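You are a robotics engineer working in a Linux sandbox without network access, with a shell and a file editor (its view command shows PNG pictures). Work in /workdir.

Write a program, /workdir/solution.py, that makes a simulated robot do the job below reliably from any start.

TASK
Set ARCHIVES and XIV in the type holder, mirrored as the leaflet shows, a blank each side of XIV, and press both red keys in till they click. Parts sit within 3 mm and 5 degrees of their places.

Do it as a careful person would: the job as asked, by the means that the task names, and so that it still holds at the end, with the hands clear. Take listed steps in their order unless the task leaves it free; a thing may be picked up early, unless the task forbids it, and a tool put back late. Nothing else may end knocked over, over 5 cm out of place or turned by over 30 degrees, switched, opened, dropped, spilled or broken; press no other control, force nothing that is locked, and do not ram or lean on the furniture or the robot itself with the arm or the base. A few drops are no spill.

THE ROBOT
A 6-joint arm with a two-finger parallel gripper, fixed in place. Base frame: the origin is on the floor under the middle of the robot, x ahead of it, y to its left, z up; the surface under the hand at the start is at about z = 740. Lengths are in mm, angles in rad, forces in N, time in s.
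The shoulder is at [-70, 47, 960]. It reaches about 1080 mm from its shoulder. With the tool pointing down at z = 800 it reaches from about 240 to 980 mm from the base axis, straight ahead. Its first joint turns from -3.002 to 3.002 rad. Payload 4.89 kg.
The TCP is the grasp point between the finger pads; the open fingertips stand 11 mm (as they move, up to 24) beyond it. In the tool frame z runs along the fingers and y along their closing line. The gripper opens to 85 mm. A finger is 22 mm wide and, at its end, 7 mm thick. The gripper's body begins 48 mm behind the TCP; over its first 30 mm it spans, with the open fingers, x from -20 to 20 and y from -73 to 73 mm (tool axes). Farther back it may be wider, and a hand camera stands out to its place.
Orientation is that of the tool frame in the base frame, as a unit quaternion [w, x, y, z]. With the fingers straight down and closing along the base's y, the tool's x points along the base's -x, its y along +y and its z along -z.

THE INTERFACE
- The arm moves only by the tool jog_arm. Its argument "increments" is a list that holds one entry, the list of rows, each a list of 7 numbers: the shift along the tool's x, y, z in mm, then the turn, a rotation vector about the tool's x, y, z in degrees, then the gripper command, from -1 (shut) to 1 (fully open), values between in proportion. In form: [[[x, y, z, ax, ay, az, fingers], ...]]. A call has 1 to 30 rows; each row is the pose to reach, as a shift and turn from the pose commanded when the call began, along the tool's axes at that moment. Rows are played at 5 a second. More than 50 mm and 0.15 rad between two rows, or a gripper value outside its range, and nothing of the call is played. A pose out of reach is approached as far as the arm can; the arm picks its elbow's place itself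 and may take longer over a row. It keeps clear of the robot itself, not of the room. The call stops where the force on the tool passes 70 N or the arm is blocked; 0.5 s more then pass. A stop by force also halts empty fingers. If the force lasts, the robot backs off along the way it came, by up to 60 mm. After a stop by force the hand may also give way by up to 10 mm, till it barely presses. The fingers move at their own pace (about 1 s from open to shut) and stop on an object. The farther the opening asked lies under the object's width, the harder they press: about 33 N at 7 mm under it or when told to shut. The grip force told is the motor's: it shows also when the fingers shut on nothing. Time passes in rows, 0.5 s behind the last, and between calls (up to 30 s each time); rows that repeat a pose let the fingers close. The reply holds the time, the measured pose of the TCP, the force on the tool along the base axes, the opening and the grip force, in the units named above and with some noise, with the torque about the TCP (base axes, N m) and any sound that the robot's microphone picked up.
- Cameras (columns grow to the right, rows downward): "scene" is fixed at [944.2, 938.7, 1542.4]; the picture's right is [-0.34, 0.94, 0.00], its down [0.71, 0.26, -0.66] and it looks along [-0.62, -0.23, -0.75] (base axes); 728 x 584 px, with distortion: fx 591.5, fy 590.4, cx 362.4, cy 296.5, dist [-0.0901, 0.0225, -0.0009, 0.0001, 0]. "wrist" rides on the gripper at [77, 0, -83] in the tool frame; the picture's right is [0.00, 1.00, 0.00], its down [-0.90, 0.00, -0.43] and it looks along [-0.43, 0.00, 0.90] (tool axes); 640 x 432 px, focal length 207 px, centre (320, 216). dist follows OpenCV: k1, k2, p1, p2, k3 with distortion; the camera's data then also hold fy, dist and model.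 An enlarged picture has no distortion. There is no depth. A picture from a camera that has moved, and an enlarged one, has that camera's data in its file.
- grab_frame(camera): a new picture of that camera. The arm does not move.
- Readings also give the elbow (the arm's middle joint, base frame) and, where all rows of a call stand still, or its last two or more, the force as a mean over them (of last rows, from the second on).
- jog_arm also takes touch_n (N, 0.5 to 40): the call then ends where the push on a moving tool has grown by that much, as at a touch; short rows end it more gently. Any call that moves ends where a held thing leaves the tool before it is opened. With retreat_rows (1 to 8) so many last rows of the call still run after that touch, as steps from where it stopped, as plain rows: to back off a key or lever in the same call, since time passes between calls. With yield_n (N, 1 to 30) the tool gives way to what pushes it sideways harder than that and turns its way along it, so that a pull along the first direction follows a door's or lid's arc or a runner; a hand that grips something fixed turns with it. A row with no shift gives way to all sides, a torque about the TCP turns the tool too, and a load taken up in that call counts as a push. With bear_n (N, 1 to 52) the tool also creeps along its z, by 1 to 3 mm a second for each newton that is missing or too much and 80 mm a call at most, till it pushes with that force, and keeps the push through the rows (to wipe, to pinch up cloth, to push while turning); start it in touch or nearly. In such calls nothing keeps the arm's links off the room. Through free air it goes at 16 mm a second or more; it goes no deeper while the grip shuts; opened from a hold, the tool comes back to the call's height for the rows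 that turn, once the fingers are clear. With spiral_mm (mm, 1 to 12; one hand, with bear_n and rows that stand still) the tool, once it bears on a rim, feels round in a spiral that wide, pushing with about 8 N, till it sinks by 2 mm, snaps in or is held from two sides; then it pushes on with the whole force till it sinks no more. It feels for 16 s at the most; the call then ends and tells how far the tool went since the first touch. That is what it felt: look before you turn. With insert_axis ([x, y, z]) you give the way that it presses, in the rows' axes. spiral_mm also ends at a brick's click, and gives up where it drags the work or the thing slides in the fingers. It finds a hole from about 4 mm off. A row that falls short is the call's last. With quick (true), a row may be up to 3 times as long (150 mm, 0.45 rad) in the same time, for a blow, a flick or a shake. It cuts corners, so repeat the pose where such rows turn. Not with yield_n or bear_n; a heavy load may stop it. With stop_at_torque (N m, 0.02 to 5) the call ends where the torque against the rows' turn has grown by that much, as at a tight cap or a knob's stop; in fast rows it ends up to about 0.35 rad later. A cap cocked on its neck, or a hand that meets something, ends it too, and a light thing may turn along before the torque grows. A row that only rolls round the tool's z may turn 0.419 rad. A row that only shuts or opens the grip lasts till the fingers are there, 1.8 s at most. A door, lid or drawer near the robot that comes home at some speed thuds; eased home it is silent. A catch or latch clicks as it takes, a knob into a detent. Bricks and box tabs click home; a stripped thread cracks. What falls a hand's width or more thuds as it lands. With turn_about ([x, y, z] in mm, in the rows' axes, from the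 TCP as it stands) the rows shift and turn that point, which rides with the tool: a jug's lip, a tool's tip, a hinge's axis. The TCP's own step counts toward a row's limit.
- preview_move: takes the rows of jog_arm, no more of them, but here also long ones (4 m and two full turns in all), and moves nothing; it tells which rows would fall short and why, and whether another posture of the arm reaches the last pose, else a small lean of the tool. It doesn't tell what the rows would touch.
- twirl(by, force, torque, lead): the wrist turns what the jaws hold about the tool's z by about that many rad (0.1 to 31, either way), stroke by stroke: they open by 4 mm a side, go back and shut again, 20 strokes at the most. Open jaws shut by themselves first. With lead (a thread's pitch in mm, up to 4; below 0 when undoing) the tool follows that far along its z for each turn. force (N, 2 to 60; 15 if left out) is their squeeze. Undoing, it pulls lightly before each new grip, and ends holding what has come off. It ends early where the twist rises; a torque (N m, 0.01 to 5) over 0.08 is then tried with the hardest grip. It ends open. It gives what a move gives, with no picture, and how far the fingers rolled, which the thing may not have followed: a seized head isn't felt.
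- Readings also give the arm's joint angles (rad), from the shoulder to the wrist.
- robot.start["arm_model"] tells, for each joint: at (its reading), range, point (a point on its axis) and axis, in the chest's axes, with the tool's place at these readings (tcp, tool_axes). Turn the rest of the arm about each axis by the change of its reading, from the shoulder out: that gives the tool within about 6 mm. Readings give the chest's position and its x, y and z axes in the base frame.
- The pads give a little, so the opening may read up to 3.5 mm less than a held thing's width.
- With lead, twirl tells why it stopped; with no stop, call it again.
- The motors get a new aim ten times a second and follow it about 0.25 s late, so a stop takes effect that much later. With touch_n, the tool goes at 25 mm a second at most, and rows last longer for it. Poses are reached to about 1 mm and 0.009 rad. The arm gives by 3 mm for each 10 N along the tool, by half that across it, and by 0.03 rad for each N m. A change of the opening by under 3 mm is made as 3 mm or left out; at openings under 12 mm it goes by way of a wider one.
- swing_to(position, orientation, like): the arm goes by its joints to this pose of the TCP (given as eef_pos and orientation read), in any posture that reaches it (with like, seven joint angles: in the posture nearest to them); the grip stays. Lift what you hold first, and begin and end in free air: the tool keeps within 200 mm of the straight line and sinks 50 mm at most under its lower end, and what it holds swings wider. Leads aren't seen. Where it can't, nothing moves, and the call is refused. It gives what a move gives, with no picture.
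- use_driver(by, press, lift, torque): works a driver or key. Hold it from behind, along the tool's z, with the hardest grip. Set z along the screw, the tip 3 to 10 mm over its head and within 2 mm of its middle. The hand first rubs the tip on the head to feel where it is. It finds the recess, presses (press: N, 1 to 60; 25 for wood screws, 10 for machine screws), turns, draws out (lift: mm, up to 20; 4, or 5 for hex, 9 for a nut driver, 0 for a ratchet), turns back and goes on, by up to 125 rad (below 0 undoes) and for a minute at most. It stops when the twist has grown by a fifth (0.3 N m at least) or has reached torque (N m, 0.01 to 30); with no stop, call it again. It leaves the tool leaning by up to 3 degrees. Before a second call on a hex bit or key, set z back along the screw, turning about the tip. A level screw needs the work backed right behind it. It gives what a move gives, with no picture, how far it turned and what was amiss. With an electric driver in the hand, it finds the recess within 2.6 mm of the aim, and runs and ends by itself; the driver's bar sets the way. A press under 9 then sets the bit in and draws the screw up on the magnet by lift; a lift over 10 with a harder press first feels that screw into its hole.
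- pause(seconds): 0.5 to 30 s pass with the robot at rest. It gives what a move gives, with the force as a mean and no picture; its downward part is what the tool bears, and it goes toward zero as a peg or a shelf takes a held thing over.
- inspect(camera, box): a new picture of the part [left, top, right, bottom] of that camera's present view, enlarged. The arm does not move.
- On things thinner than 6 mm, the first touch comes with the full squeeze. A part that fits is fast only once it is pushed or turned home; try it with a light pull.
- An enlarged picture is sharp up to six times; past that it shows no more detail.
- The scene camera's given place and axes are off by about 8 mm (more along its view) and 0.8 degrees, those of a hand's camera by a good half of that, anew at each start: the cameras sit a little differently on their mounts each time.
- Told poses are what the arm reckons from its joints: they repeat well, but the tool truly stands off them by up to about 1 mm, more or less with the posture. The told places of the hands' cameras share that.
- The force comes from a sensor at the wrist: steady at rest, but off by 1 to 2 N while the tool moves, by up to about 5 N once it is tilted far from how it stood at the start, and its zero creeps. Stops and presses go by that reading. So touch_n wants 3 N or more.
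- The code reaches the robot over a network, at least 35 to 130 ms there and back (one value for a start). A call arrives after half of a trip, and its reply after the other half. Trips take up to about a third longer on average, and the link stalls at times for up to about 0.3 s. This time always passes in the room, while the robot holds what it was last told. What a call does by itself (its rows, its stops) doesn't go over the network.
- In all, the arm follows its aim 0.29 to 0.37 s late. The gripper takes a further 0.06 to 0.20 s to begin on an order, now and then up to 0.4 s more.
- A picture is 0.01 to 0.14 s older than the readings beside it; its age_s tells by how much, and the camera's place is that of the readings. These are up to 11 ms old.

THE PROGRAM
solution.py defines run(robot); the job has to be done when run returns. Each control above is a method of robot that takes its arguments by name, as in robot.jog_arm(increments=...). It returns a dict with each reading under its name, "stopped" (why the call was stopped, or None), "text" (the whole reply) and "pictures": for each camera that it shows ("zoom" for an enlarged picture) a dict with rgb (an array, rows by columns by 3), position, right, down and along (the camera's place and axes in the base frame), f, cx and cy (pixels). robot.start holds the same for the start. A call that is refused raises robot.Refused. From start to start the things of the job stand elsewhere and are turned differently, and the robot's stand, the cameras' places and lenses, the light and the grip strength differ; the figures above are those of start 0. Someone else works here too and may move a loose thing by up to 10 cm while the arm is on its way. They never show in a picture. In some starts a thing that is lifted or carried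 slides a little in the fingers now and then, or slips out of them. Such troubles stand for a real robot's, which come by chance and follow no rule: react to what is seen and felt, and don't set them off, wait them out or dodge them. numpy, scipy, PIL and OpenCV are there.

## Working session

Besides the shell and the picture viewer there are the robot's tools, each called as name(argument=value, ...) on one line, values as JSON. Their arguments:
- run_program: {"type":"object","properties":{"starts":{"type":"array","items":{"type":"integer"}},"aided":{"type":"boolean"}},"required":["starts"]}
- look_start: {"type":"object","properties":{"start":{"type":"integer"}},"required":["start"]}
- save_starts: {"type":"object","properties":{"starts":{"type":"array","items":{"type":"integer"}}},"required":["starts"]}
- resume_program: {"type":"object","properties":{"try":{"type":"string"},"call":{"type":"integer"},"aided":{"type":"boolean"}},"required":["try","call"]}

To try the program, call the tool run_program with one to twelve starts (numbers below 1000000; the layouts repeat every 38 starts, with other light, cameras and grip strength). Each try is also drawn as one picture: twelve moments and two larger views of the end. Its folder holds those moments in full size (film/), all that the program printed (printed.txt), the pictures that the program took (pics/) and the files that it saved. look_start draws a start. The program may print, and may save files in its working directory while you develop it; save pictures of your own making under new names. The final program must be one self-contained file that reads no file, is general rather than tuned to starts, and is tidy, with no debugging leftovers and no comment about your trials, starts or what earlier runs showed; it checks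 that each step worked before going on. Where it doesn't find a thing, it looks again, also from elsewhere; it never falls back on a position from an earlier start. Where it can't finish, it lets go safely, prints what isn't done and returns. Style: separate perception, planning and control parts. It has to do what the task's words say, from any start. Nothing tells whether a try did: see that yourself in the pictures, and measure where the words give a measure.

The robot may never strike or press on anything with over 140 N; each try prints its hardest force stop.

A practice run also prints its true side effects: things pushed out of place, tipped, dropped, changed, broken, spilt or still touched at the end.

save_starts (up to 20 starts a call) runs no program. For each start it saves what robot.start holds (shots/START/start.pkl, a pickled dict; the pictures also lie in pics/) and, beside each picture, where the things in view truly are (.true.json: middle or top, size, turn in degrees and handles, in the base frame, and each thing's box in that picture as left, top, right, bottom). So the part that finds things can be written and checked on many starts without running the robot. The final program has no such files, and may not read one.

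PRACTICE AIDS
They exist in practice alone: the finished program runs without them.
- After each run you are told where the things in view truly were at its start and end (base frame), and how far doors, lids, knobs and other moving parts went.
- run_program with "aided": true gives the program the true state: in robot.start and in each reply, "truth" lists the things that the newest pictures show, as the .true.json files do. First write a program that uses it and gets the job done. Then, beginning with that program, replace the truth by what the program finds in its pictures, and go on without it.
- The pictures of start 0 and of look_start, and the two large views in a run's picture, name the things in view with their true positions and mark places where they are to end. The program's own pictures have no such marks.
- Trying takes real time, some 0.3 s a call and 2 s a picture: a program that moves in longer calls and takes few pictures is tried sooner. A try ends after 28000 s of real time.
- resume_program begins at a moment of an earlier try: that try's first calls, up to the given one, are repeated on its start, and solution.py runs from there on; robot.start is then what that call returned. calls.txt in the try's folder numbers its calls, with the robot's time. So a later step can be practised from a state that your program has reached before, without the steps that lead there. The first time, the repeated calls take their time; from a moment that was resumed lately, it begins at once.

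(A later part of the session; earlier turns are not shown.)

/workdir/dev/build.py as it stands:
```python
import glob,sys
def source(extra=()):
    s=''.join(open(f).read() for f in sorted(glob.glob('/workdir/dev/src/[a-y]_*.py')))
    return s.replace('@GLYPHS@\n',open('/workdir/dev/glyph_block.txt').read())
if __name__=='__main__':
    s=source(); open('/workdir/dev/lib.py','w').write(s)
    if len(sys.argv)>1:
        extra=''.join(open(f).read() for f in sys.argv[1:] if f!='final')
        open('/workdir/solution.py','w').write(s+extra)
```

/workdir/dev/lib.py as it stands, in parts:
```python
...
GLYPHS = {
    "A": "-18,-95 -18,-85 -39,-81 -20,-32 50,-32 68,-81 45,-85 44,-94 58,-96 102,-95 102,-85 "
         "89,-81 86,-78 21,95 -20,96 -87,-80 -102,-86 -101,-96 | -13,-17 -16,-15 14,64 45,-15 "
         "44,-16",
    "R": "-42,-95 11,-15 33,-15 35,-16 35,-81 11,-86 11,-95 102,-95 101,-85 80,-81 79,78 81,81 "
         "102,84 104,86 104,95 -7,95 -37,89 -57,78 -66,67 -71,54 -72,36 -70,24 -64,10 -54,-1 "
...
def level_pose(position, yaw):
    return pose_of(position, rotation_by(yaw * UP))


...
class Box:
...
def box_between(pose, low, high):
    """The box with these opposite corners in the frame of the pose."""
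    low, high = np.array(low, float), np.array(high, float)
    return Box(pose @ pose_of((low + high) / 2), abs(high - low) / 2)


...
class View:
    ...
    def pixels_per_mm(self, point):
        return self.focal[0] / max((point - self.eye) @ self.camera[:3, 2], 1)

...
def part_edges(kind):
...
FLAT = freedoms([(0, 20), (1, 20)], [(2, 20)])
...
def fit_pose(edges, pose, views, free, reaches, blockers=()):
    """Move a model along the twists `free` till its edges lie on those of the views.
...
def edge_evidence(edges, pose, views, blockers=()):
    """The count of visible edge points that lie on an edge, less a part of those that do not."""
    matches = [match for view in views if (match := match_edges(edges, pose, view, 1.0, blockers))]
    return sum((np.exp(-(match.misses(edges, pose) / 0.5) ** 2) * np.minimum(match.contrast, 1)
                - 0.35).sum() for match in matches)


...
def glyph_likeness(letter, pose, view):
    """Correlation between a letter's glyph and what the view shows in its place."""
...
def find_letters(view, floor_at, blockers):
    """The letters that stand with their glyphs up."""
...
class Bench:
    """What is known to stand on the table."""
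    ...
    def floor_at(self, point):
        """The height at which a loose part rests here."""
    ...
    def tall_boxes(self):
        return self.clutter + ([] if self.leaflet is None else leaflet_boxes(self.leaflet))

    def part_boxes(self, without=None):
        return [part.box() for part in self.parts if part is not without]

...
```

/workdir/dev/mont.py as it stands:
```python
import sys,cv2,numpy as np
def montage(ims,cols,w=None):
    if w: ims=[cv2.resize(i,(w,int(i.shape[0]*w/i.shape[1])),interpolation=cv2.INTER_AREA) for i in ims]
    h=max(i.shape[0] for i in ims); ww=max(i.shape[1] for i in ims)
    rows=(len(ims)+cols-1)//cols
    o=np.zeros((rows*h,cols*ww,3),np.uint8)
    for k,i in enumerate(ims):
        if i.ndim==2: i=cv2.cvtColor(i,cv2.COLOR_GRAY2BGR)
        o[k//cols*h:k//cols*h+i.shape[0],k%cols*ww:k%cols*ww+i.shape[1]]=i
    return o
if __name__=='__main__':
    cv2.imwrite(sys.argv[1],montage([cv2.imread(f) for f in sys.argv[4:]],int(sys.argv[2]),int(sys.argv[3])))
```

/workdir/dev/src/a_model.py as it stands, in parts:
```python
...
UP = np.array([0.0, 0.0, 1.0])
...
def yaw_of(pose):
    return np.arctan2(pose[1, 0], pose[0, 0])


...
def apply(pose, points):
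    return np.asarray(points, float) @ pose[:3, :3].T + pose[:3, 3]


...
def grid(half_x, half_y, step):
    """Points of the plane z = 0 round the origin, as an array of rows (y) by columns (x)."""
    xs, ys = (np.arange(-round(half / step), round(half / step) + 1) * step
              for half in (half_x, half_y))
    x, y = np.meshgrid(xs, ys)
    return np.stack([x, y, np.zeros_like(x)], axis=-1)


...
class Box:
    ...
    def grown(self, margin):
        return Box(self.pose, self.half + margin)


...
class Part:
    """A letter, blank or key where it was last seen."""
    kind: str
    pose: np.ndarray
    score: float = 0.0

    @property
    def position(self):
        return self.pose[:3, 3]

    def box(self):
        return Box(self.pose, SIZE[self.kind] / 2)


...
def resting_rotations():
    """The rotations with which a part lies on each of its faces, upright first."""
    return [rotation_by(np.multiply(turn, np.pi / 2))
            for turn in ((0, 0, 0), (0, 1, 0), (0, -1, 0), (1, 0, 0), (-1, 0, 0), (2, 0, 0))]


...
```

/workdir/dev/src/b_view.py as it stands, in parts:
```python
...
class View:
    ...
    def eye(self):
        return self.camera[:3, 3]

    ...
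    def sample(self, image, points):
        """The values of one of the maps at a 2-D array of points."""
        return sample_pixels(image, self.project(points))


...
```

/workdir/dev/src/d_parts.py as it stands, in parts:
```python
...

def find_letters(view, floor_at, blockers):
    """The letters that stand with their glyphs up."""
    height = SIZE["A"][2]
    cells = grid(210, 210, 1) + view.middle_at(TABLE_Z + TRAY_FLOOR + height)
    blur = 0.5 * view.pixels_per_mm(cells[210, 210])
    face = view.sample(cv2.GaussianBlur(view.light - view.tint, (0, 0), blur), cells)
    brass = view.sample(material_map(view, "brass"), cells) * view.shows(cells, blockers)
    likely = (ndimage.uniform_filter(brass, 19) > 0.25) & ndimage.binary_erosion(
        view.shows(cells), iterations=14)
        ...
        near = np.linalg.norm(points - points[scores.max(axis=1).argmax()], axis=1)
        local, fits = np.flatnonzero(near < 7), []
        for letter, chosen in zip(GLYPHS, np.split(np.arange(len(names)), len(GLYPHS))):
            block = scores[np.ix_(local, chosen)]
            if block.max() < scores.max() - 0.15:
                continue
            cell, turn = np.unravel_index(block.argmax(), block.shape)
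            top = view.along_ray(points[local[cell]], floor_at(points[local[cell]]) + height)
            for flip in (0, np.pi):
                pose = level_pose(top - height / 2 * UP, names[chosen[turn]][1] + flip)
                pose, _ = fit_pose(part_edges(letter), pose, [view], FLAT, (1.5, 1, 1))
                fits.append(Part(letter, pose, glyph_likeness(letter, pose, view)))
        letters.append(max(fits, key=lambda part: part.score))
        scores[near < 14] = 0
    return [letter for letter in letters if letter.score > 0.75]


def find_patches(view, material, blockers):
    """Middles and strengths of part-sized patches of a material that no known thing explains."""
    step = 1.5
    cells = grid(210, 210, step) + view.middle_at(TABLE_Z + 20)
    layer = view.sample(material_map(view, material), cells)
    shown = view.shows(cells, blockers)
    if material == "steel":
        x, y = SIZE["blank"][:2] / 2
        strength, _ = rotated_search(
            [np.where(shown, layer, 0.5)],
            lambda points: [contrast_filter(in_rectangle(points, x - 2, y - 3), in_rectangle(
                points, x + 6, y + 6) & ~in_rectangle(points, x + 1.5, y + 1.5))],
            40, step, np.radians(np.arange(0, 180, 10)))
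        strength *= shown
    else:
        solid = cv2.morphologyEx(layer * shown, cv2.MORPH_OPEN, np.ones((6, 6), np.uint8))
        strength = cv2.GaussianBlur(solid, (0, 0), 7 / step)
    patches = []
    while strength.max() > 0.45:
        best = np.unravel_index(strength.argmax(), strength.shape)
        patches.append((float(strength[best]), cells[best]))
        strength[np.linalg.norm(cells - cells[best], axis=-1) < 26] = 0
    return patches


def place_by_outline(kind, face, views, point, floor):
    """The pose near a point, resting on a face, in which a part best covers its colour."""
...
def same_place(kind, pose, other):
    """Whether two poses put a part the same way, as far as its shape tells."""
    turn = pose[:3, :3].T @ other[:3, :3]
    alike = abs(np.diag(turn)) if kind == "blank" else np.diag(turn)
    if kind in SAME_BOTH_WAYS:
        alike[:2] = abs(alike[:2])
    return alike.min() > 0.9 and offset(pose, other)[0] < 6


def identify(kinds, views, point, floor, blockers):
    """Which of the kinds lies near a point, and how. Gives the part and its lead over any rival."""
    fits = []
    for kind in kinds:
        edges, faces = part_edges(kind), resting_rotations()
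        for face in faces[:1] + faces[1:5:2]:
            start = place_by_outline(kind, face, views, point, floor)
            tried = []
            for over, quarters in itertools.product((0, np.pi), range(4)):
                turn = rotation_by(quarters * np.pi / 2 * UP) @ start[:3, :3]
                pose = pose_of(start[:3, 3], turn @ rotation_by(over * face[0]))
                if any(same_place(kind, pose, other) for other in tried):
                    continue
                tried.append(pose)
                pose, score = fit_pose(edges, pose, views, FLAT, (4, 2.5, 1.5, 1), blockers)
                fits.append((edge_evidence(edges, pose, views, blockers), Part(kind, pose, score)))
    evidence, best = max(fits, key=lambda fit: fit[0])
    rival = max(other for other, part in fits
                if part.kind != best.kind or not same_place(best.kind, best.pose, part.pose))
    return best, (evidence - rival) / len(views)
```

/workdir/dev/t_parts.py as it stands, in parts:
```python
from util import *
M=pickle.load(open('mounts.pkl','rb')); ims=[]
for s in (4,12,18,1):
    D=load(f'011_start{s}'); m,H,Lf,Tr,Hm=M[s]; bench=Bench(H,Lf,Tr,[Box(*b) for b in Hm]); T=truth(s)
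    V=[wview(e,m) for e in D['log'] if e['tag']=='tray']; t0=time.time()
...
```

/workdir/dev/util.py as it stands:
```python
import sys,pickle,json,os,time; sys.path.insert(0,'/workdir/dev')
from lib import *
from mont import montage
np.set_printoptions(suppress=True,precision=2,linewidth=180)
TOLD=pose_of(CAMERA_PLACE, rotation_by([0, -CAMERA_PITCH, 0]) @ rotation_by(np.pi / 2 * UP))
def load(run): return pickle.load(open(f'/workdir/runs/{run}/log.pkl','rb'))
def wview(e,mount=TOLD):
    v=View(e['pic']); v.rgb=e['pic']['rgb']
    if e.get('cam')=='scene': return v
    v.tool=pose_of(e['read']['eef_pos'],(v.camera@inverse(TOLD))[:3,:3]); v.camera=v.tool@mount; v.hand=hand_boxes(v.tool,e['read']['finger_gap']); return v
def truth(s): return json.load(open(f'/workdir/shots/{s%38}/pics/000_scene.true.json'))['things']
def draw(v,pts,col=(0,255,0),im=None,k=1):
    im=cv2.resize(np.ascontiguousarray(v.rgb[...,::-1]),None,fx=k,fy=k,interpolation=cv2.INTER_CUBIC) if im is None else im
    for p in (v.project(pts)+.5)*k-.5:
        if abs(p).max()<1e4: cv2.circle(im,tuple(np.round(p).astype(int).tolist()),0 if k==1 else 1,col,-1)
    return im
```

View /workdir/start0/pics/000_scene.png

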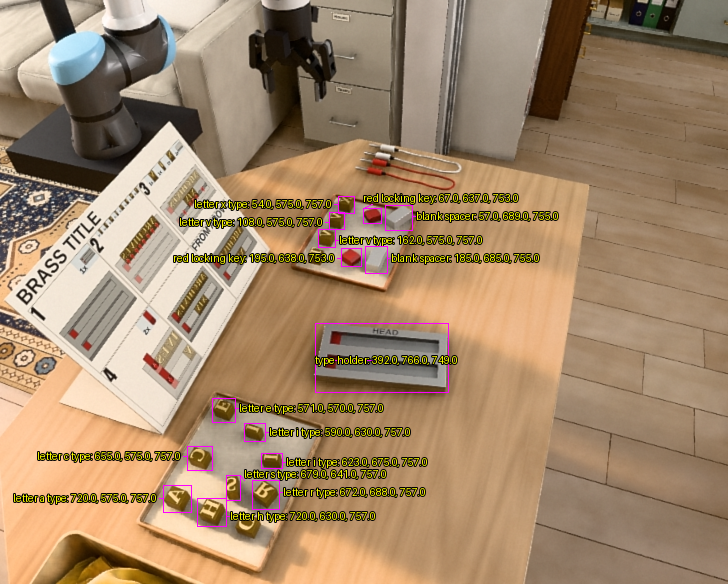

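View /workdir/dev/leaf.png

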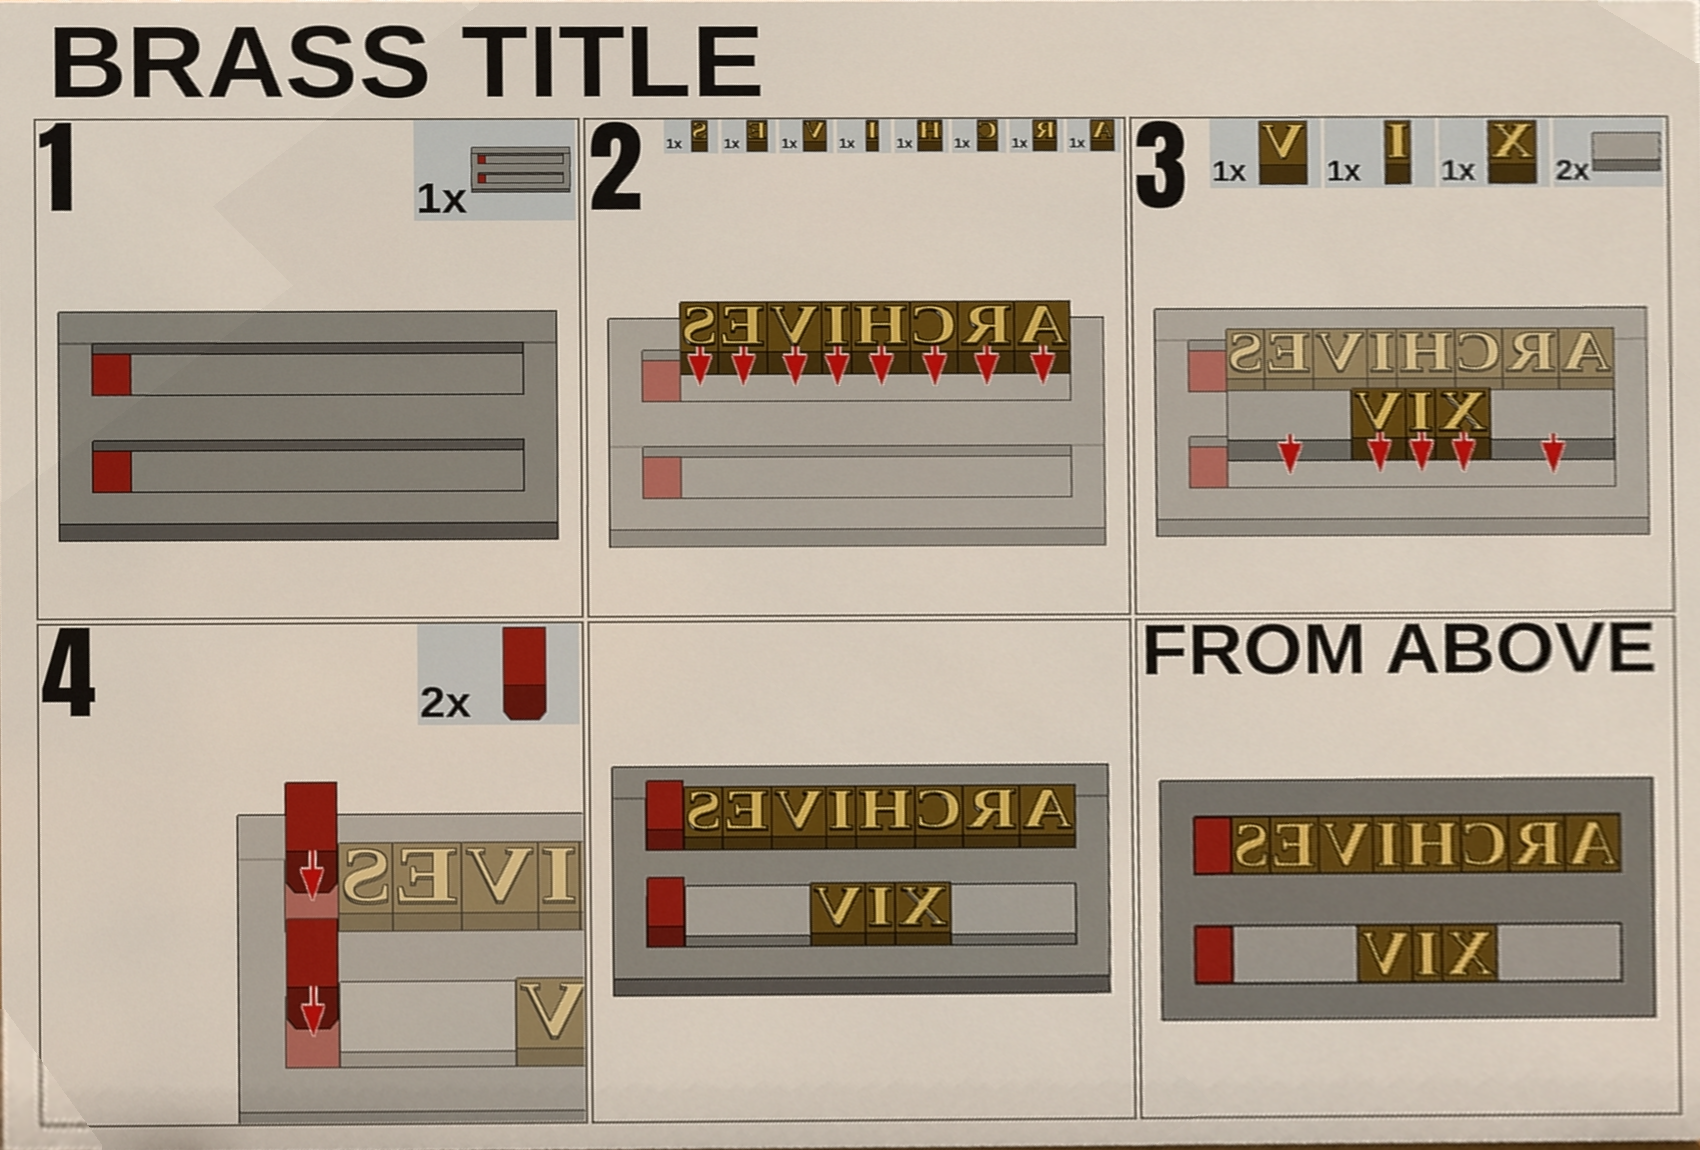

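```bash
cd /workdir/dev && sed -i 's/alike = abs(np.diag(turn)) if kind == "blank" else np.diag(turn)/alike = abs(np.diag(turn)) if kind == "blank" else np.diag(turn).copy()/' src/d_parts.py && python3 build.py && time python3 t_parts.py
```

```text
4 17 1.4s V 0.93 (0.5 -1.2 0); I 0.92 ?; H 0.92 (0.1 -1.0 0); R 0.92 (-0.5 -1.2 -0); O 0.91 ?; X 0.89 (0.1 -1.2 -0); E 0.88 (-1.2 -1.6 -1); C 0.88 (-0.4 -1.2 0); S 0.88 (-0.6 -1.1 -0); I 0.87 (-0.8 -0.6 -180); A 0.87 (0.3 -0.6 0); V 0.86 (-0.0 -1.0 0); I 0.86 (0.3 -0.9 -180)
    red [(0.89, 139, 731), (0.88, 174, 734), (0.89, 138, 730), (0.89, 173, 733)]
    steel [(0.5, -6, 712), (0.48, 8, 654), (0.48, 79, 655), (0.46, 43, 655), (0.7, 33, 784), (0.62, 156, 563), (0.53, 199, 563), (0.69, 135, 786), (0.66, 706, 692), (0.5, 651, 665), (0.47, 598, 654), (0.46, 700, 717), (0.64, 681, 806), (0.48, 623, 807), (0.47, 698, 731), (0.46, 687, 780)]
    brass []
    1.8s
    blank spacer 180.0 0 -> blank [ 0.6 -1.1 -0.2] up [0. 0. 1.] nose yaw -0 score 0.83 lead 74 0.3s
    blank spacer 180.0 0 -> blank [ 0.3 -0.7 -0.2] up [0. 0. 1.] nose yaw -0 score 0.96 lead 81 0.3s
    red locking key 161.0 90 -> key [ 0.2 -0.8 -0.5] up [-1.  0.  0.] nose yaw 152 score 0.63 lead 27 0.4s
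    red locking key -21.0 90 -> key [ 0.3 -0.9 -0.5] up [-1.  0.  0.] nose yaw -13 score 0.98 lead 40 0.4s
12 21 1.5s R 0.94 (-1.1 -1.4 0); H 0.94 (0.5 -1.3 1); I 0.94 (-0.2 -1.6 -178); V 0.93 (2.1 -0.9 0); X 0.93 (0.2 -2.3 1); T 0.92 ?; I 0.92 (-0.4 -1.3 -179); O 0.92 ?; V 0.92 (0.1 -1.5 1); C 0.91 (0.0 -2.0 0); A 0.90 (0.7 -2.8 0); S 0.86 (-1.0 -1.4 0); E 0.84 (-0.7 -2.2 1)
    red [(0.86, 502, 458), (0.86, 457, 512), (0.86, 501, 457), (0.85, 457, 511), (0.86, 501, 458), (0.87, 501, 457)]
    steel [(0.65, 412, 340), (0.53, 432, 322), (0.88, 508, 531), (0.56, 422, 330), (0.55, 521, 243), (0.51, 441, 312), (0.48, 500, 261), (0.98, 581, 460), (0.51, 688, 89), (0.58, 899, -16), (0.52, 971, 57), (0.51, 919, 1), (0.49, 938, 22), (0.49, 848, 10), (0.63, 978, 63), (0.5, 915, 144), (0.47, 945, 95), (0.47, 960, 44)]
    brass []
    1.8s
    blank spacer 135.0 0 -> blank [ 0.4 -1.7 -0.2] up [0. 0. 1.] nose yaw 135 score 0.71 lead 66 0.3s
    blank spacer 135.0 0 -> blank [ 1.3 -0.4 -0.2] up [0. 0. 1.] nose yaw 136 score 0.67 lead 61 0.3s
    red locking key 22.0 90 -> key [ 1.1 -0.4 -0.5] up [-1.  0.  0.] nose yaw 29 score 0.78 lead 23 0.4s
    red locking key 46.0 90 -> key [ 0.7 -0.8 -0.5] up [-1.  0.  0.] nose yaw 49 score 0.78 lead 26 0.4s
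18 19 1.5s V 0.92 (-0.3 -0.6 -0); A 0.92 (0.1 -0.7 -0); V 0.91 (-0.2 -0.4 -0); R 0.91 (-0.1 -0.3 -1); E 0.91 (-0.0 -0.7 0); I 0.90 ?; I 0.90 ?; C 0.89 (-0.1 -0.6 -1); O 0.88 ?; X 0.86 (-0.3 -0.2 0); S 0.84 (-0.1 -0.3 0); I 0.82 (-0.3 -0.7 -0)
    red [(0.87, 120, 615), (0.69, 73, 630), (0.77, 119, 619), (0.7, 73, 631)]
    steel [(0.88, 21, 692), (0.67, 81, 462), (0.56, 147, 470), (0.54, 114, 467), (0.89, 97, 695), (0.76, 22, 692), (0.55, 453, 498), (0.46, 464, 684), (0.46, 309, 483), (0.46, 366, 489), (0.46, 338, 486), (0.45, 405, 494), (0.64, 464, 686), (0.51, 524, 701), (0.47, 581, 701), (0.5, 474, 452), (0.68, 646, 686), (0.62, 645, 648), (0.55, 646, 621)]
    brass [(0.87, 423, 657), (0.79, 423, 659)]
    1.8s
    letter i type -7.0 90 -> I [-1.1  0.1  0. ] up [-1.  0.  0.] nose yaw -7 score 0.93 lead 16 6.3s
    blank spacer -148.0 0 -> blank [-0.3 -0.3 -0.2] up [0. 0. 1.] nose yaw 32 score 0.97 lead 72 0.3s
    blank spacer 132.0 0 -> blank [-0.4 -0.  -0.2] up [0. 0. 1.] nose yaw 132 score 0.80 lead 43 0.3s
    red locking key 180.0 0 -> key [-0.4 -0.3  0. ] up [0. 0. 1.] nose yaw -0 score 0.92 lead 44 0.4s
    red locking key -79.0 90 -> key [-0.4 -0.5 -0.5] up [-1.  0.  0.] nose yaw -81 score 0.94 lead 37 0.4s
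1 21 1.4s S 0.92 (0.9 -0.9 -1); E 0.91 (1.1 -1.3 0); V 0.90 (0.6 0.1 -1); R 0.90 (0.8 -0.6 -1); O 0.90 ?; I 0.89 (1.3 -0.9 179); I 0.89 ?; V 0.88 (0.2 0.0 -0); I 0.87 ?; A 0.85 (0.6 -1.4 -0); C 0.85 (0.5 -1.1 -1); X 0.83 (-0.2 0.3 -0); I 0.76 (0.1 -0.7 -1)
    red [(0.85, 64, 674), (0.85, 65, 674), (0.8, 130, 624), (0.89, 132, 627)]
    steel [(0.68, 446, 470), (0.58, 414, 471), (0.57, 387, 473), (0.5, 360, 474), (0.75, 698, 684), (0.72, 696, 647), (0.59, 696, 620), (0.52, 647, 686), (0.47, 696, 593), (0.97, 2, 673), (0.97, 3, 672), (0.7, 132, 687), (0.55, 70, 486), (0.48, 127, 483), (0.99, 136, 684)]
    brass []
    1.8s
    blank spacer 180.0 0 -> blank [ 0.9  0.3 -0.2] up [0. 0. 1.] nose yaw -1 score 0.88 lead 55 0.3s
    blank spacer 114.0 0 -> blank [ 1.   0.1 -0.2] up [0. 0. 1.] nose yaw 113 score 0.93 lead 71 0.3s
    red locking key 119.0 90 -> key [ 0.5 -0.1 -0.5] up [-1.  0.  0.] nose yaw 109 score 0.78 lead 31 0.4s
    red locking key 117.0 90 -> key [ 0.7  0.2 -0.5] up [-1.  0.  0.] nose yaw 107 score 1.00 lead 32 0.4s
real	0m25.427s
user	0m30.812s
sys	0m0.280s
```

View /workdir/dev/m.png

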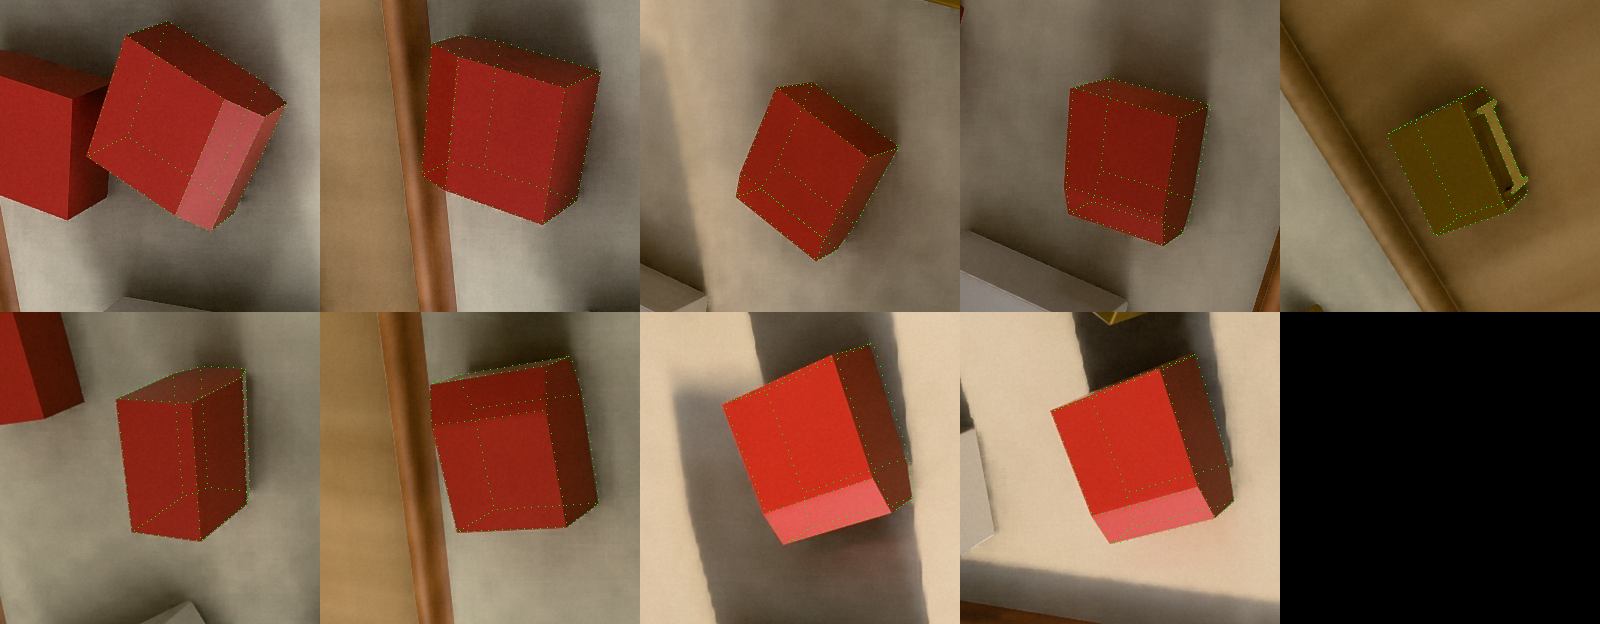

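```bash
cd /workdir/dev && cat > t_glyph.py <<'EOF'
from util import *
import lib
M=pickle.load(open('mounts.pkl','rb'))
for s in (4,12,18,1):
    D=load(f'011_start{s}'); m,H,Lf,Tr,Hm=M[s]; bench=Bench(H,Lf,Tr,[Box(*b) for b in Hm]); T=truth(s)
    V=[wview(e,m) for e in D['log'] if e['tag']=='tray']
    bl=bench.tall_boxes()+[box_between(H,(-107,-56,-18),(107,56,2))]
    for v in V:
        for p in find_letters(v,bench.floor_at,bl):
            t=min(T,key=lambda t:np.linalg.norm(p.position-t['centre'])); name=t['name'].split()[1].upper() if np.linalg.norm(p.position-t['centre'])<9 else '?'
            R=[]
            for L in GLYPHS:
              for dx in ((0,) if p.kind!='I' else (-6,0,6)):
                for flip in (0,np.pi):
                    pose=p.pose@level_pose((dx,0,0),flip)
                    pose,sh=fit_pose(part_edges(L),pose,[v],FLAT,(1.5,1,1))
                    R.append((glyph_likeness(L,pose,v),sh,edge_evidence(part_edges(L),pose,[v]),L,flip>0))
            R.sort(reverse=True)
            if name in 'IT?HSX': print(s,name,'px/mm %.1f'%v.pixels_per_mm(p.position),' | '.join('%s%s %.2f %.2f %.0f'%(r[3],"'" if r[4] else '',*r[:3]) for r in R[:5]))
EOF
python3 t_glyph.py
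```

```text
4 X px/mm 2.1 X 0.89 0.89 83 | X' 0.76 0.73 56 | S 0.36 0.30 -11 | S' 0.35 0.33 -9 | V' 0.35 0.65 37
4 ? px/mm 2.2 I 0.92 0.48 19 | I' 0.92 0.49 18 | T' 0.90 0.92 78 | T 0.65 0.81 63 | H 0.58 0.45 22
4 S px/mm 2.0 S 0.88 0.91 70 | S' 0.72 0.72 45 | E' 0.30 0.35 -3 | O 0.30 0.47 12 | O' 0.29 0.44 11
4 I px/mm 2.1 I 0.87 0.97 54 | I' 0.87 0.97 54 | E' 0.56 0.51 19 | T 0.54 0.59 29 | T' 0.54 0.57 29
4 I px/mm 2.1 I 0.87 0.98 54 | I' 0.87 0.98 54 | E' 0.56 0.52 19 | T 0.55 0.57 27 | T' 0.54 0.56 27
4 S px/mm 2.0 S 0.88 0.92 68 | S' 0.72 0.73 43 | E' 0.32 0.35 -1 | O 0.32 0.47 12 | O' 0.31 0.48 13
4 H px/mm 2.1 H 0.92 0.84 79 | H' 0.90 0.79 74 | R' 0.57 0.65 42 | R 0.54 0.56 23 | E 0.50 0.45 12
4 ? px/mm 2.2 O 0.91 0.82 66 | O' 0.90 0.85 64 | C' 0.74 0.74 41 | C 0.61 0.47 14 | H' 0.43 0.23 -18
4 H px/mm 2.1 H 0.92 0.84 79 | H' 0.90 0.79 73 | R' 0.57 0.63 42 | R 0.54 0.55 24 | O 0.48 0.49 18
4 I px/mm 2.3 I 0.86 0.96 63 | I' 0.85 0.96 62 | T' 0.56 0.39 15 | T 0.54 0.40 16 | E 0.52 0.56 40
12 X px/mm 2.0 X 0.92 0.91 85 | X' 0.81 0.78 57 | V' 0.40 0.66 37 | S 0.39 0.34 -3 | S' 0.39 0.34 -0
12 X px/mm 1.9 X 0.93 0.91 85 | X' 0.81 0.79 53 | V' 0.41 0.66 37 | S 0.38 0.34 -6 | R' 0.37 0.55 26
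12 ? px/mm 2.1 T 0.92 0.92 77 | I' 0.91 0.49 18 | I 0.91 0.50 19 | T' 0.66 0.80 58 | V 0.29 0.47 18
12 I px/mm 2.2 I 0.94 0.89 51 | I' 0.94 0.89 51 | H' 0.63 0.58 33 | H 0.63 0.59 34 | R' 0.54 0.55 29
12 S px/mm 2.0 S 0.86 0.83 64 | S' 0.73 0.73 42 | C 0.33 0.49 -0 | E' 0.30 0.30 -11 | O' 0.29 0.39 -2
12 I px/mm 2.0 I' 0.94 0.89 48 | I 0.93 0.90 47 | H 0.57 0.55 29 | H' 0.56 0.56 29 | T 0.54 0.54 23
12 H px/mm 2.1 H 0.94 0.99 85 | H' 0.93 0.97 81 | R' 0.58 0.65 37 | R 0.57 0.66 36 | E 0.54 0.53 20
12 ? px/mm 2.1 O 0.92 0.86 60 | O' 0.91 0.87 59 | C' 0.75 0.65 29 | C 0.70 0.53 19 | H 0.43 0.20 -20
12 I px/mm 2.1 I 0.93 0.90 51 | I' 0.93 0.90 51 | H' 0.56 0.56 33 | H 0.55 0.55 31 | T' 0.53 0.55 28
12 H px/mm 2.2 H' 0.94 0.99 79 | H 0.93 0.96 74 | I 0.92 0.85 41 | I' 0.92 0.84 41 | T' 0.70 0.59 29
12 ? px/mm 2.3 O 0.91 0.84 68 | O' 0.90 0.85 68 | C' 0.74 0.65 37 | H' 0.43 0.22 -19 | H 0.43 0.23 -18
12 I px/mm 2.1 I 0.92 0.98 62 | I' 0.92 0.98 61 | T 0.63 0.49 24 | T' 0.63 0.49 23 | E 0.61 0.54 30
18 X px/mm 2.1 X 0.86 0.98 92 | X' 0.75 0.73 53 | V' 0.38 0.72 48 | E' 0.36 0.40 2 | S 0.35 0.33 -16
18 X px/mm 2.1 X 0.86 0.98 92 | X' 0.73 0.77 57 | V' 0.39 0.72 50 | E' 0.35 0.38 2 | S 0.31 0.25 -14
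18 ? px/mm 2.3 I 0.90 0.48 16 | I' 0.90 0.47 16 | T' 0.88 0.89 70 | T 0.63 0.75 54 | H 0.58 0.45 18
18 I px/mm 2.2 I 0.82 0.88 47 | I' 0.81 0.86 47 | E' 0.56 0.56 21 | T' 0.46 0.49 26 | T 0.45 0.54 25
18 S px/mm 2.1 S 0.84 0.80 61 | S' 0.71 0.67 40 | O' 0.29 0.40 1 | O 0.27 0.40 7 | R 0.27 0.35 3
18 S px/mm 2.1 S 0.84 0.78 61 | S' 0.71 0.65 39 | C 0.34 0.51 10 | O' 0.28 0.43 4 | R 0.28 0.30 -2
18 H px/mm 2.2 I 0.90 0.89 55 | I' 0.90 0.89 55 | H 0.90 0.96 99 | H' 0.89 0.93 95 | T 0.67 0.59 34
18 ? px/mm 2.1 O 0.88 0.77 62 | O' 0.87 0.80 61 | C' 0.71 0.62 33 | C 0.60 0.41 11 | H' 0.29 0.43 13
1 S px/mm 2.3 S 0.91 0.95 53 | S' 0.76 0.68 29 | E' 0.29 0.34 1 | O' 0.25 0.51 17 | O 0.24 0.50 17
1 I px/mm 2.2 I 0.76 0.83 47 | I' 0.76 0.80 46 | R' 0.52 0.50 27 | E 0.51 0.47 18 | T' 0.50 0.42 11
1 I px/mm 2.2 I 0.89 0.85 46 | I' 0.89 0.85 47 | T 0.62 0.49 21 | T' 0.58 0.49 21 | E 0.57 0.52 27
1 S px/mm 2.3 S 0.92 0.95 53 | S' 0.76 0.68 29 | E' 0.28 0.34 1 | O 0.25 0.55 21 | O' 0.25 0.55 21
1 S px/mm 2.1 S 0.90 0.94 52 | S' 0.75 0.69 29 | E' 0.27 0.38 3 | O 0.25 0.50 15 | O' 0.25 0.53 18
1 H px/mm 2.3 I 0.89 0.87 57 | I' 0.89 0.87 57 | H 0.88 0.95 98 | H' 0.87 0.92 94 | T' 0.70 0.55 32
1 S px/mm 2.1 S 0.91 0.95 52 | S' 0.76 0.68 28 | E' 0.28 0.33 1 | O' 0.26 0.54 16 | O 0.26 0.54 15
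1 ? px/mm 2.2 O 0.90 0.86 71 | O' 0.89 0.86 70 | C' 0.73 0.67 40 | C 0.66 0.51 24 | H' 0.45 0.22 -21
1 X px/mm 2.2 X 0.83 0.89 73 | X' 0.73 0.65 46 | S 0.37 0.26 -14 | V' 0.36 0.67 40 | T' 0.36 0.59 34
1 ? px/mm 2.4 I' 0.87 0.38 10 | I 0.87 0.40 10 | T 0.83 0.84 66 | T' 0.58 0.70 48 | H' 0.56 0.41 9
1 ? px/mm 2.4 I' 0.85 0.39 8 | I 0.85 0.36 8 | T' 0.82 0.85 65 | T 0.58 0.70 48 | H 0.56 0.36 7
```

```bash
cd /workdir/dev && python3 - <<'EOF'
import re
p='src/d_parts.py'; s=open(p).read()
old=s[s.index("            for flip in (0, np.pi):\n                pose = level_pose(top"):s.index("def find_patches")]
new='''            pose = level_pose(top - height / 2 * UP, names[chosen[turn]][1])
            fits += [fitted(letter, pose @ level_pose((0, 0, 0), flip), [view], (1.5, 1, 1))
                     for flip in (0, np.pi)]
        # The stem of an I is also part of other glyphs, which then explain more edges.
        likeness = np.array([glyph_likeness(fit.kind, fit.pose, view) for fit in fits])
        if likeness.max() > 0.72:
            merit = np.array([fit.evidence for fit in fits]) + 200 * likeness
            letters.append(fits[np.where(likeness > likeness.max() - 0.12, merit, 0).argmax()])
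        scores[near < 14] = 0
    return letters


'''
s=s.replace(old,new)
s=s.replace('''def find_letters(view''','''def fitted(kind, pose, views, reaches, blockers=(), free=FLAT):
    """A part fitted to the views' edges, starting from a pose."""
    pose, share = fit_pose(part_edges(kind), pose, views, free, reaches, blockers)
    return Part(kind, pose, share, edge_evidence(part_edges(kind), pose, views, blockers) / len(views))


def find_letters(view''')
old=s[s.index("                pose, score = fit_pose(edges, pose, views, FLAT, (4, 2.5"):]
new='''                fits.append(fitted(kind, pose, views, (4, 2.5, 1.5, 1), blockers))
    best = max(fits, key=lambda fit: fit.evidence)
    rival = max(fit.evidence for fit in fits
                if fit.kind != best.kind or not same_place(best.kind, best.pose, fit.pose))
    return best, best.evidence - rival
'''
s=s.replace(old,new).replace("        edges, faces = part_edges(kind), resting_rotations()\n","        faces = resting_rotations()\n")
open(p,'w').write(s)
p='src/a_model.py'; s=open(p).read()
s=s.replace('''    """A letter, blank or key where it was last seen."""
    kind: str
    pose: np.ndarray
    score: float = 0.0
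''','''    """A letter, blank or key where it was last seen, with how well its edges matched."""
    kind: str
    pose: np.ndarray
    share: float = 0.0
    evidence: float = 0.0
''')
open(p,'w').write(s)
EOF
python3 build.py; cat > t_steel.py <<'EOF'
from util import *
M=pickle.load(open('mounts.pkl','rb'))
for s in (4,12,18,1):
    D=load(f'011_start{s}'); m,H,Lf,Tr,Hm=M[s]; bench=Bench(H,Lf,Tr,[Box(*b) for b in Hm]); T=truth(s)
    V=[wview(e,m) for e in D['log'] if e['tag']=='tray']; t0=time.time()
    bl=bench.tall_boxes()+[box_between(H,(-107,-56,-18),(107,56,2))]
    found=sorted((p for v in V for p in find_letters(v,bench.floor_at,bl)),key=lambda p:-p.evidence)
    for p in found:
        if all(np.linalg.norm(p.position-q.position)>10 for q in bench.parts): bench.parts.append(p)
    out=[]
    for p in bench.parts:
        t=min(T,key=lambda t:np.linalg.norm(p.position-t['centre']))
        ok=t['name']==f'letter {p.kind.lower()} type'
        out.append('%s %.2f'%(p.kind,p.share)+(' (%.0f)'%((np.degrees(yaw_of(p.pose))-t['yaw']+180)%360-180) if ok else ' ?'))
    print(s,len(found),'%.1fs'%(time.time()-t0),'; '.join(out)); t0=time.time()
    C=[wview(e,m) for e in D['log'] if e['tag']=='cal']
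    pts=apply(H,grid(90,3,3)); print('  holder warmth',[round(float(np.median(v.sample(v.warmth,pts))),2) for v in C],'light',[round(float(np.median(v.sample(v.light,pts))),2) for v in C])
    for v in V:
        for a,p in find_patches(v,'steel',bl+[b.grown(2) for b in bench.part_boxes()]):
            t=min([t for t in T if 'blank' in t['name']],key=lambda t:np.linalg.norm(p-t['centre']))
            q=fitted('blank',place_by_outline('blank',np.eye(3),[v],p,bench.floor_at(p)),[v],(4,2.5,1.5,1))
            top=apply(q.pose,grid(22,9,2)+(0,0,9.75)); w=v.sample(v.warmth,top); l=v.sample(v.light,top)
            print('   ','TRUE' if np.linalg.norm(p-t['centre'])<15 else '    ','%.2f share %.2f ev %3.0f warmth %.2f±%.2f light %.2f±%.2f'%(a,q.share,q.evidence,np.median(w),w.std(),np.median(l),l.std()))
EOF
python3 t_steel.py
```

```text
4 17 1.5s X 0.89 (-0); R 0.90 (-0); A 0.90 (0); E 0.90 (-1); H 0.84 (0); T 0.92 ?; C 0.93 (0); V 1.00 (0); S 0.91 (-0); O 0.82 ?; I 0.95 (-180); I 0.98 (-180); V 0.74 (0)
  holder warmth [0.01, 0.01, 0.01, 0.0, 0.0] light [4.95, 4.86, 4.78, 4.99, 4.95]
         0.50 share 0.46 ev  19 warmth 0.14±0.47 light 5.18±0.24
         0.48 share 0.47 ev  16 warmth 0.18±0.54 light 4.88±0.33
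         0.48 share 0.38 ev   8 warmth 0.16±0.02 light 5.11±0.25
         0.46 share 0.34 ev   7 warmth 0.15±0.01 light 5.22±0.13
    TRUE 0.70 share 0.79 ev  65 warmth -0.01±0.00 light 5.32±0.01
         0.62 share 0.33 ev   9 warmth 0.08±0.01 light 5.37±0.08
         0.53 share 0.25 ev  -2 warmth 0.08±0.01 light 5.37±0.09
    TRUE 0.69 share 0.83 ev  69 warmth 0.00±0.00 light 5.23±0.03
         0.66 share 0.39 ev  17 warmth 0.17±0.01 light 5.16±0.05
         0.50 share 0.37 ev  11 warmth 0.16±0.37 light 5.12±0.21
         0.47 share 0.41 ev   8 warmth 0.16±0.01 light 5.18±0.05
         0.46 share 0.19 ev -10 warmth 0.17±0.01 light 5.17±0.04
         0.64 share 0.39 ev  18 warmth 0.16±0.01 light 5.18±0.07
         0.48 share 0.43 ev  13 warmth 0.16±0.26 light 5.06±0.16
         0.47 share 0.32 ev   7 warmth 0.17±0.01 light 5.17±0.05
         0.46 share 0.38 ev  12 warmth 0.16±0.00 light 5.19±0.03
12 21 1.5s H 0.99 (1); X 0.91 (1); V 0.93 (0); A 0.95 (0); R 0.98 (0); E 0.86 (1); T 0.92 ?; C 0.90 (0); O 0.85 ?; S 0.83 (0); I 0.98 (-179); V 0.84 (1); I 0.89 (-178)
  holder warmth [0.14, 0.13, 0.15, 0.16, 0.14] light [4.7, 4.75, 4.58, 4.57, 4.69]
         0.65 share 0.32 ev   8 warmth 0.16±0.01 light 5.25±0.06
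         0.53 share 0.25 ev  -8 warmth 0.17±0.24 light 5.20±0.35
    TRUE 0.88 share 0.86 ev  73 warmth 0.07±0.00 light 5.09±0.02
         0.56 share 0.32 ev   5 warmth 0.16±0.01 light 5.12±0.06
         0.55 share 0.24 ev  -7 warmth 0.17±0.03 light 5.39±0.02
         0.51 share 0.19 ev -15 warmth 0.18±0.22 light 5.06±0.34
         0.48 share 0.24 ev  -7 warmth 0.17±0.03 light 5.39±0.02
    TRUE 0.98 share 0.81 ev  69 warmth 0.10±0.01 light 5.04±0.02
         0.51 share 0.30 ev   0 warmth 0.15±0.26 light 5.49±0.36
         0.58 share 0.36 ev  10 warmth 0.40±0.03 light 4.76±0.13
         0.52 share 0.47 ev  11 warmth 0.38±0.04 light 5.14±0.14
         0.51 share 0.31 ev   3 warmth 0.39±0.02 light 4.78±0.15
         0.49 share 0.44 ev  17 warmth 0.39±0.04 light 4.76±0.19
         0.49 share 0.41 ev  14 warmth 0.36±0.46 light 4.98±0.27
         0.63 share 0.42 ev  23 warmth 0.39±0.02 light 5.28±0.17
         0.50 share 0.54 ev  16 warmth 0.33±0.02 light 4.96±0.16
         0.47 share 0.26 ev  -3 warmth 0.36±0.20 light 4.86±0.17
         0.47 share 0.38 ev  15 warmth 0.40±0.03 light 5.27±0.20
18 19 1.7s H 0.96 (0); X 0.98 (0); A 0.96 (-0); E 0.89 (0); T 0.89 ?; V 0.87 (-0); O 0.77 ?; S 0.80 (0); R 0.78 (-1); C 0.84 (-1); V 0.81 (-1); I 0.88 (-0)
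  holder warmth [0.06, 0.06, 0.06, 0.07, 0.06] light [5.06, 5.04, 5.02, 4.89, 5.07]
    TRUE 0.88 share 0.52 ev   9 warmth 0.06±0.00 light 5.24±0.02
         0.67 share 0.29 ev  -0 warmth 0.15±0.01 light 5.32±0.16
         0.56 share 0.13 ev -18 warmth 0.16±0.01 light 5.29±0.23
         0.54 share 0.15 ev -18 warmth 0.16±0.01 light 5.29±0.23
    TRUE 0.89 share 0.84 ev  43 warmth 0.07±0.00 light 5.24±0.02
    TRUE 0.76 share 0.61 ev  22 warmth 0.05±0.00 light 5.31±0.02
         0.55 share 0.32 ev  12 warmth 0.16±0.03 light 5.29±0.16
         0.46 share 0.36 ev   9 warmth 0.23±0.01 light 5.06±0.05
         0.46 share 0.35 ev   1 warmth 0.16±0.02 light 5.34±0.05
         0.46 share 0.25 ev  -5 warmth 0.16±0.03 light 5.11±0.11
         0.46 share 0.28 ev  -5 warmth 0.16±0.05 light 5.32±0.15
         0.45 share 0.33 ev  -0 warmth 0.16±0.01 light 5.29±0.13
         0.64 share 0.37 ev  10 warmth 0.23±0.01 light 5.18±0.05
         0.51 share 0.45 ev   9 warmth 0.24±0.12 light 5.10±0.08
         0.47 share 0.28 ev   2 warmth 0.24±0.01 light 5.21±0.07
         0.50 share 0.34 ev  -4 warmth 0.20±0.03 light 4.94±0.13
         0.68 share 0.40 ev  17 warmth 0.24±0.01 light 5.13±0.06
         0.57 share 0.33 ev   6 warmth 0.25±0.01 light 5.12±0.06
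         0.49 share 0.34 ev   2 warmth 0.25±0.01 light 5.07±0.07
1 21 1.6s H 0.95 (0); E 0.89 (-0); X 0.88 (-0); O 0.86 ?; A 0.84 (-0); T 0.84 ?; C 0.91 (-1); R 0.93 (-0); V 0.97 (-0); S 0.95 (-1); V 0.95 (-1); I 0.85 (-1); I 0.79 (179)
  holder warmth [0.03, 0.03, 0.04, 0.04, 0.04] light [4.66, 4.57, 4.49, 4.48, 4.57]
         0.68 share 0.31 ev   6 warmth 0.09±0.03 light 5.31±0.14
         0.58 share 0.29 ev  -6 warmth 0.08±0.01 light 5.30±0.12
         0.57 share 0.28 ev  -3 warmth 0.07±0.01 light 5.14±0.13
         0.50 share 0.34 ev   2 warmth 0.07±0.01 light 5.12±0.13
         0.75 share 0.31 ev  -1 warmth 0.16±0.02 light 5.04±0.08
         0.64 share 0.21 ev  -6 warmth 0.16±0.01 light 5.07±0.09
         0.55 share 0.31 ev  -3 warmth 0.16±0.01 light 5.04±0.07
         0.52 share 0.39 ev  12 warmth 0.17±0.01 light 4.81±0.06
         0.46 share 0.34 ev  11 warmth 0.18±0.03 light 4.90±0.17
         0.46 share 0.17 ev  -8 warmth 0.18±0.02 light 5.01±0.07
    TRUE 0.97 share 0.84 ev  51 warmth -0.00±0.01 light 5.14±0.03
    TRUE 0.97 share 0.86 ev  52 warmth -0.00±0.01 light 5.19±0.03
    TRUE 0.70 share 0.79 ev  34 warmth 0.01±0.01 light 5.07±0.03
         0.55 share 0.29 ev   5 warmth 0.11±0.02 light 5.52±0.02
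         0.48 share 0.31 ev   7 warmth 0.11±0.02 light 5.52±0.02
    TRUE 0.99 share 0.81 ev  53 warmth 0.01±0.00 light 5.06±0.03
```

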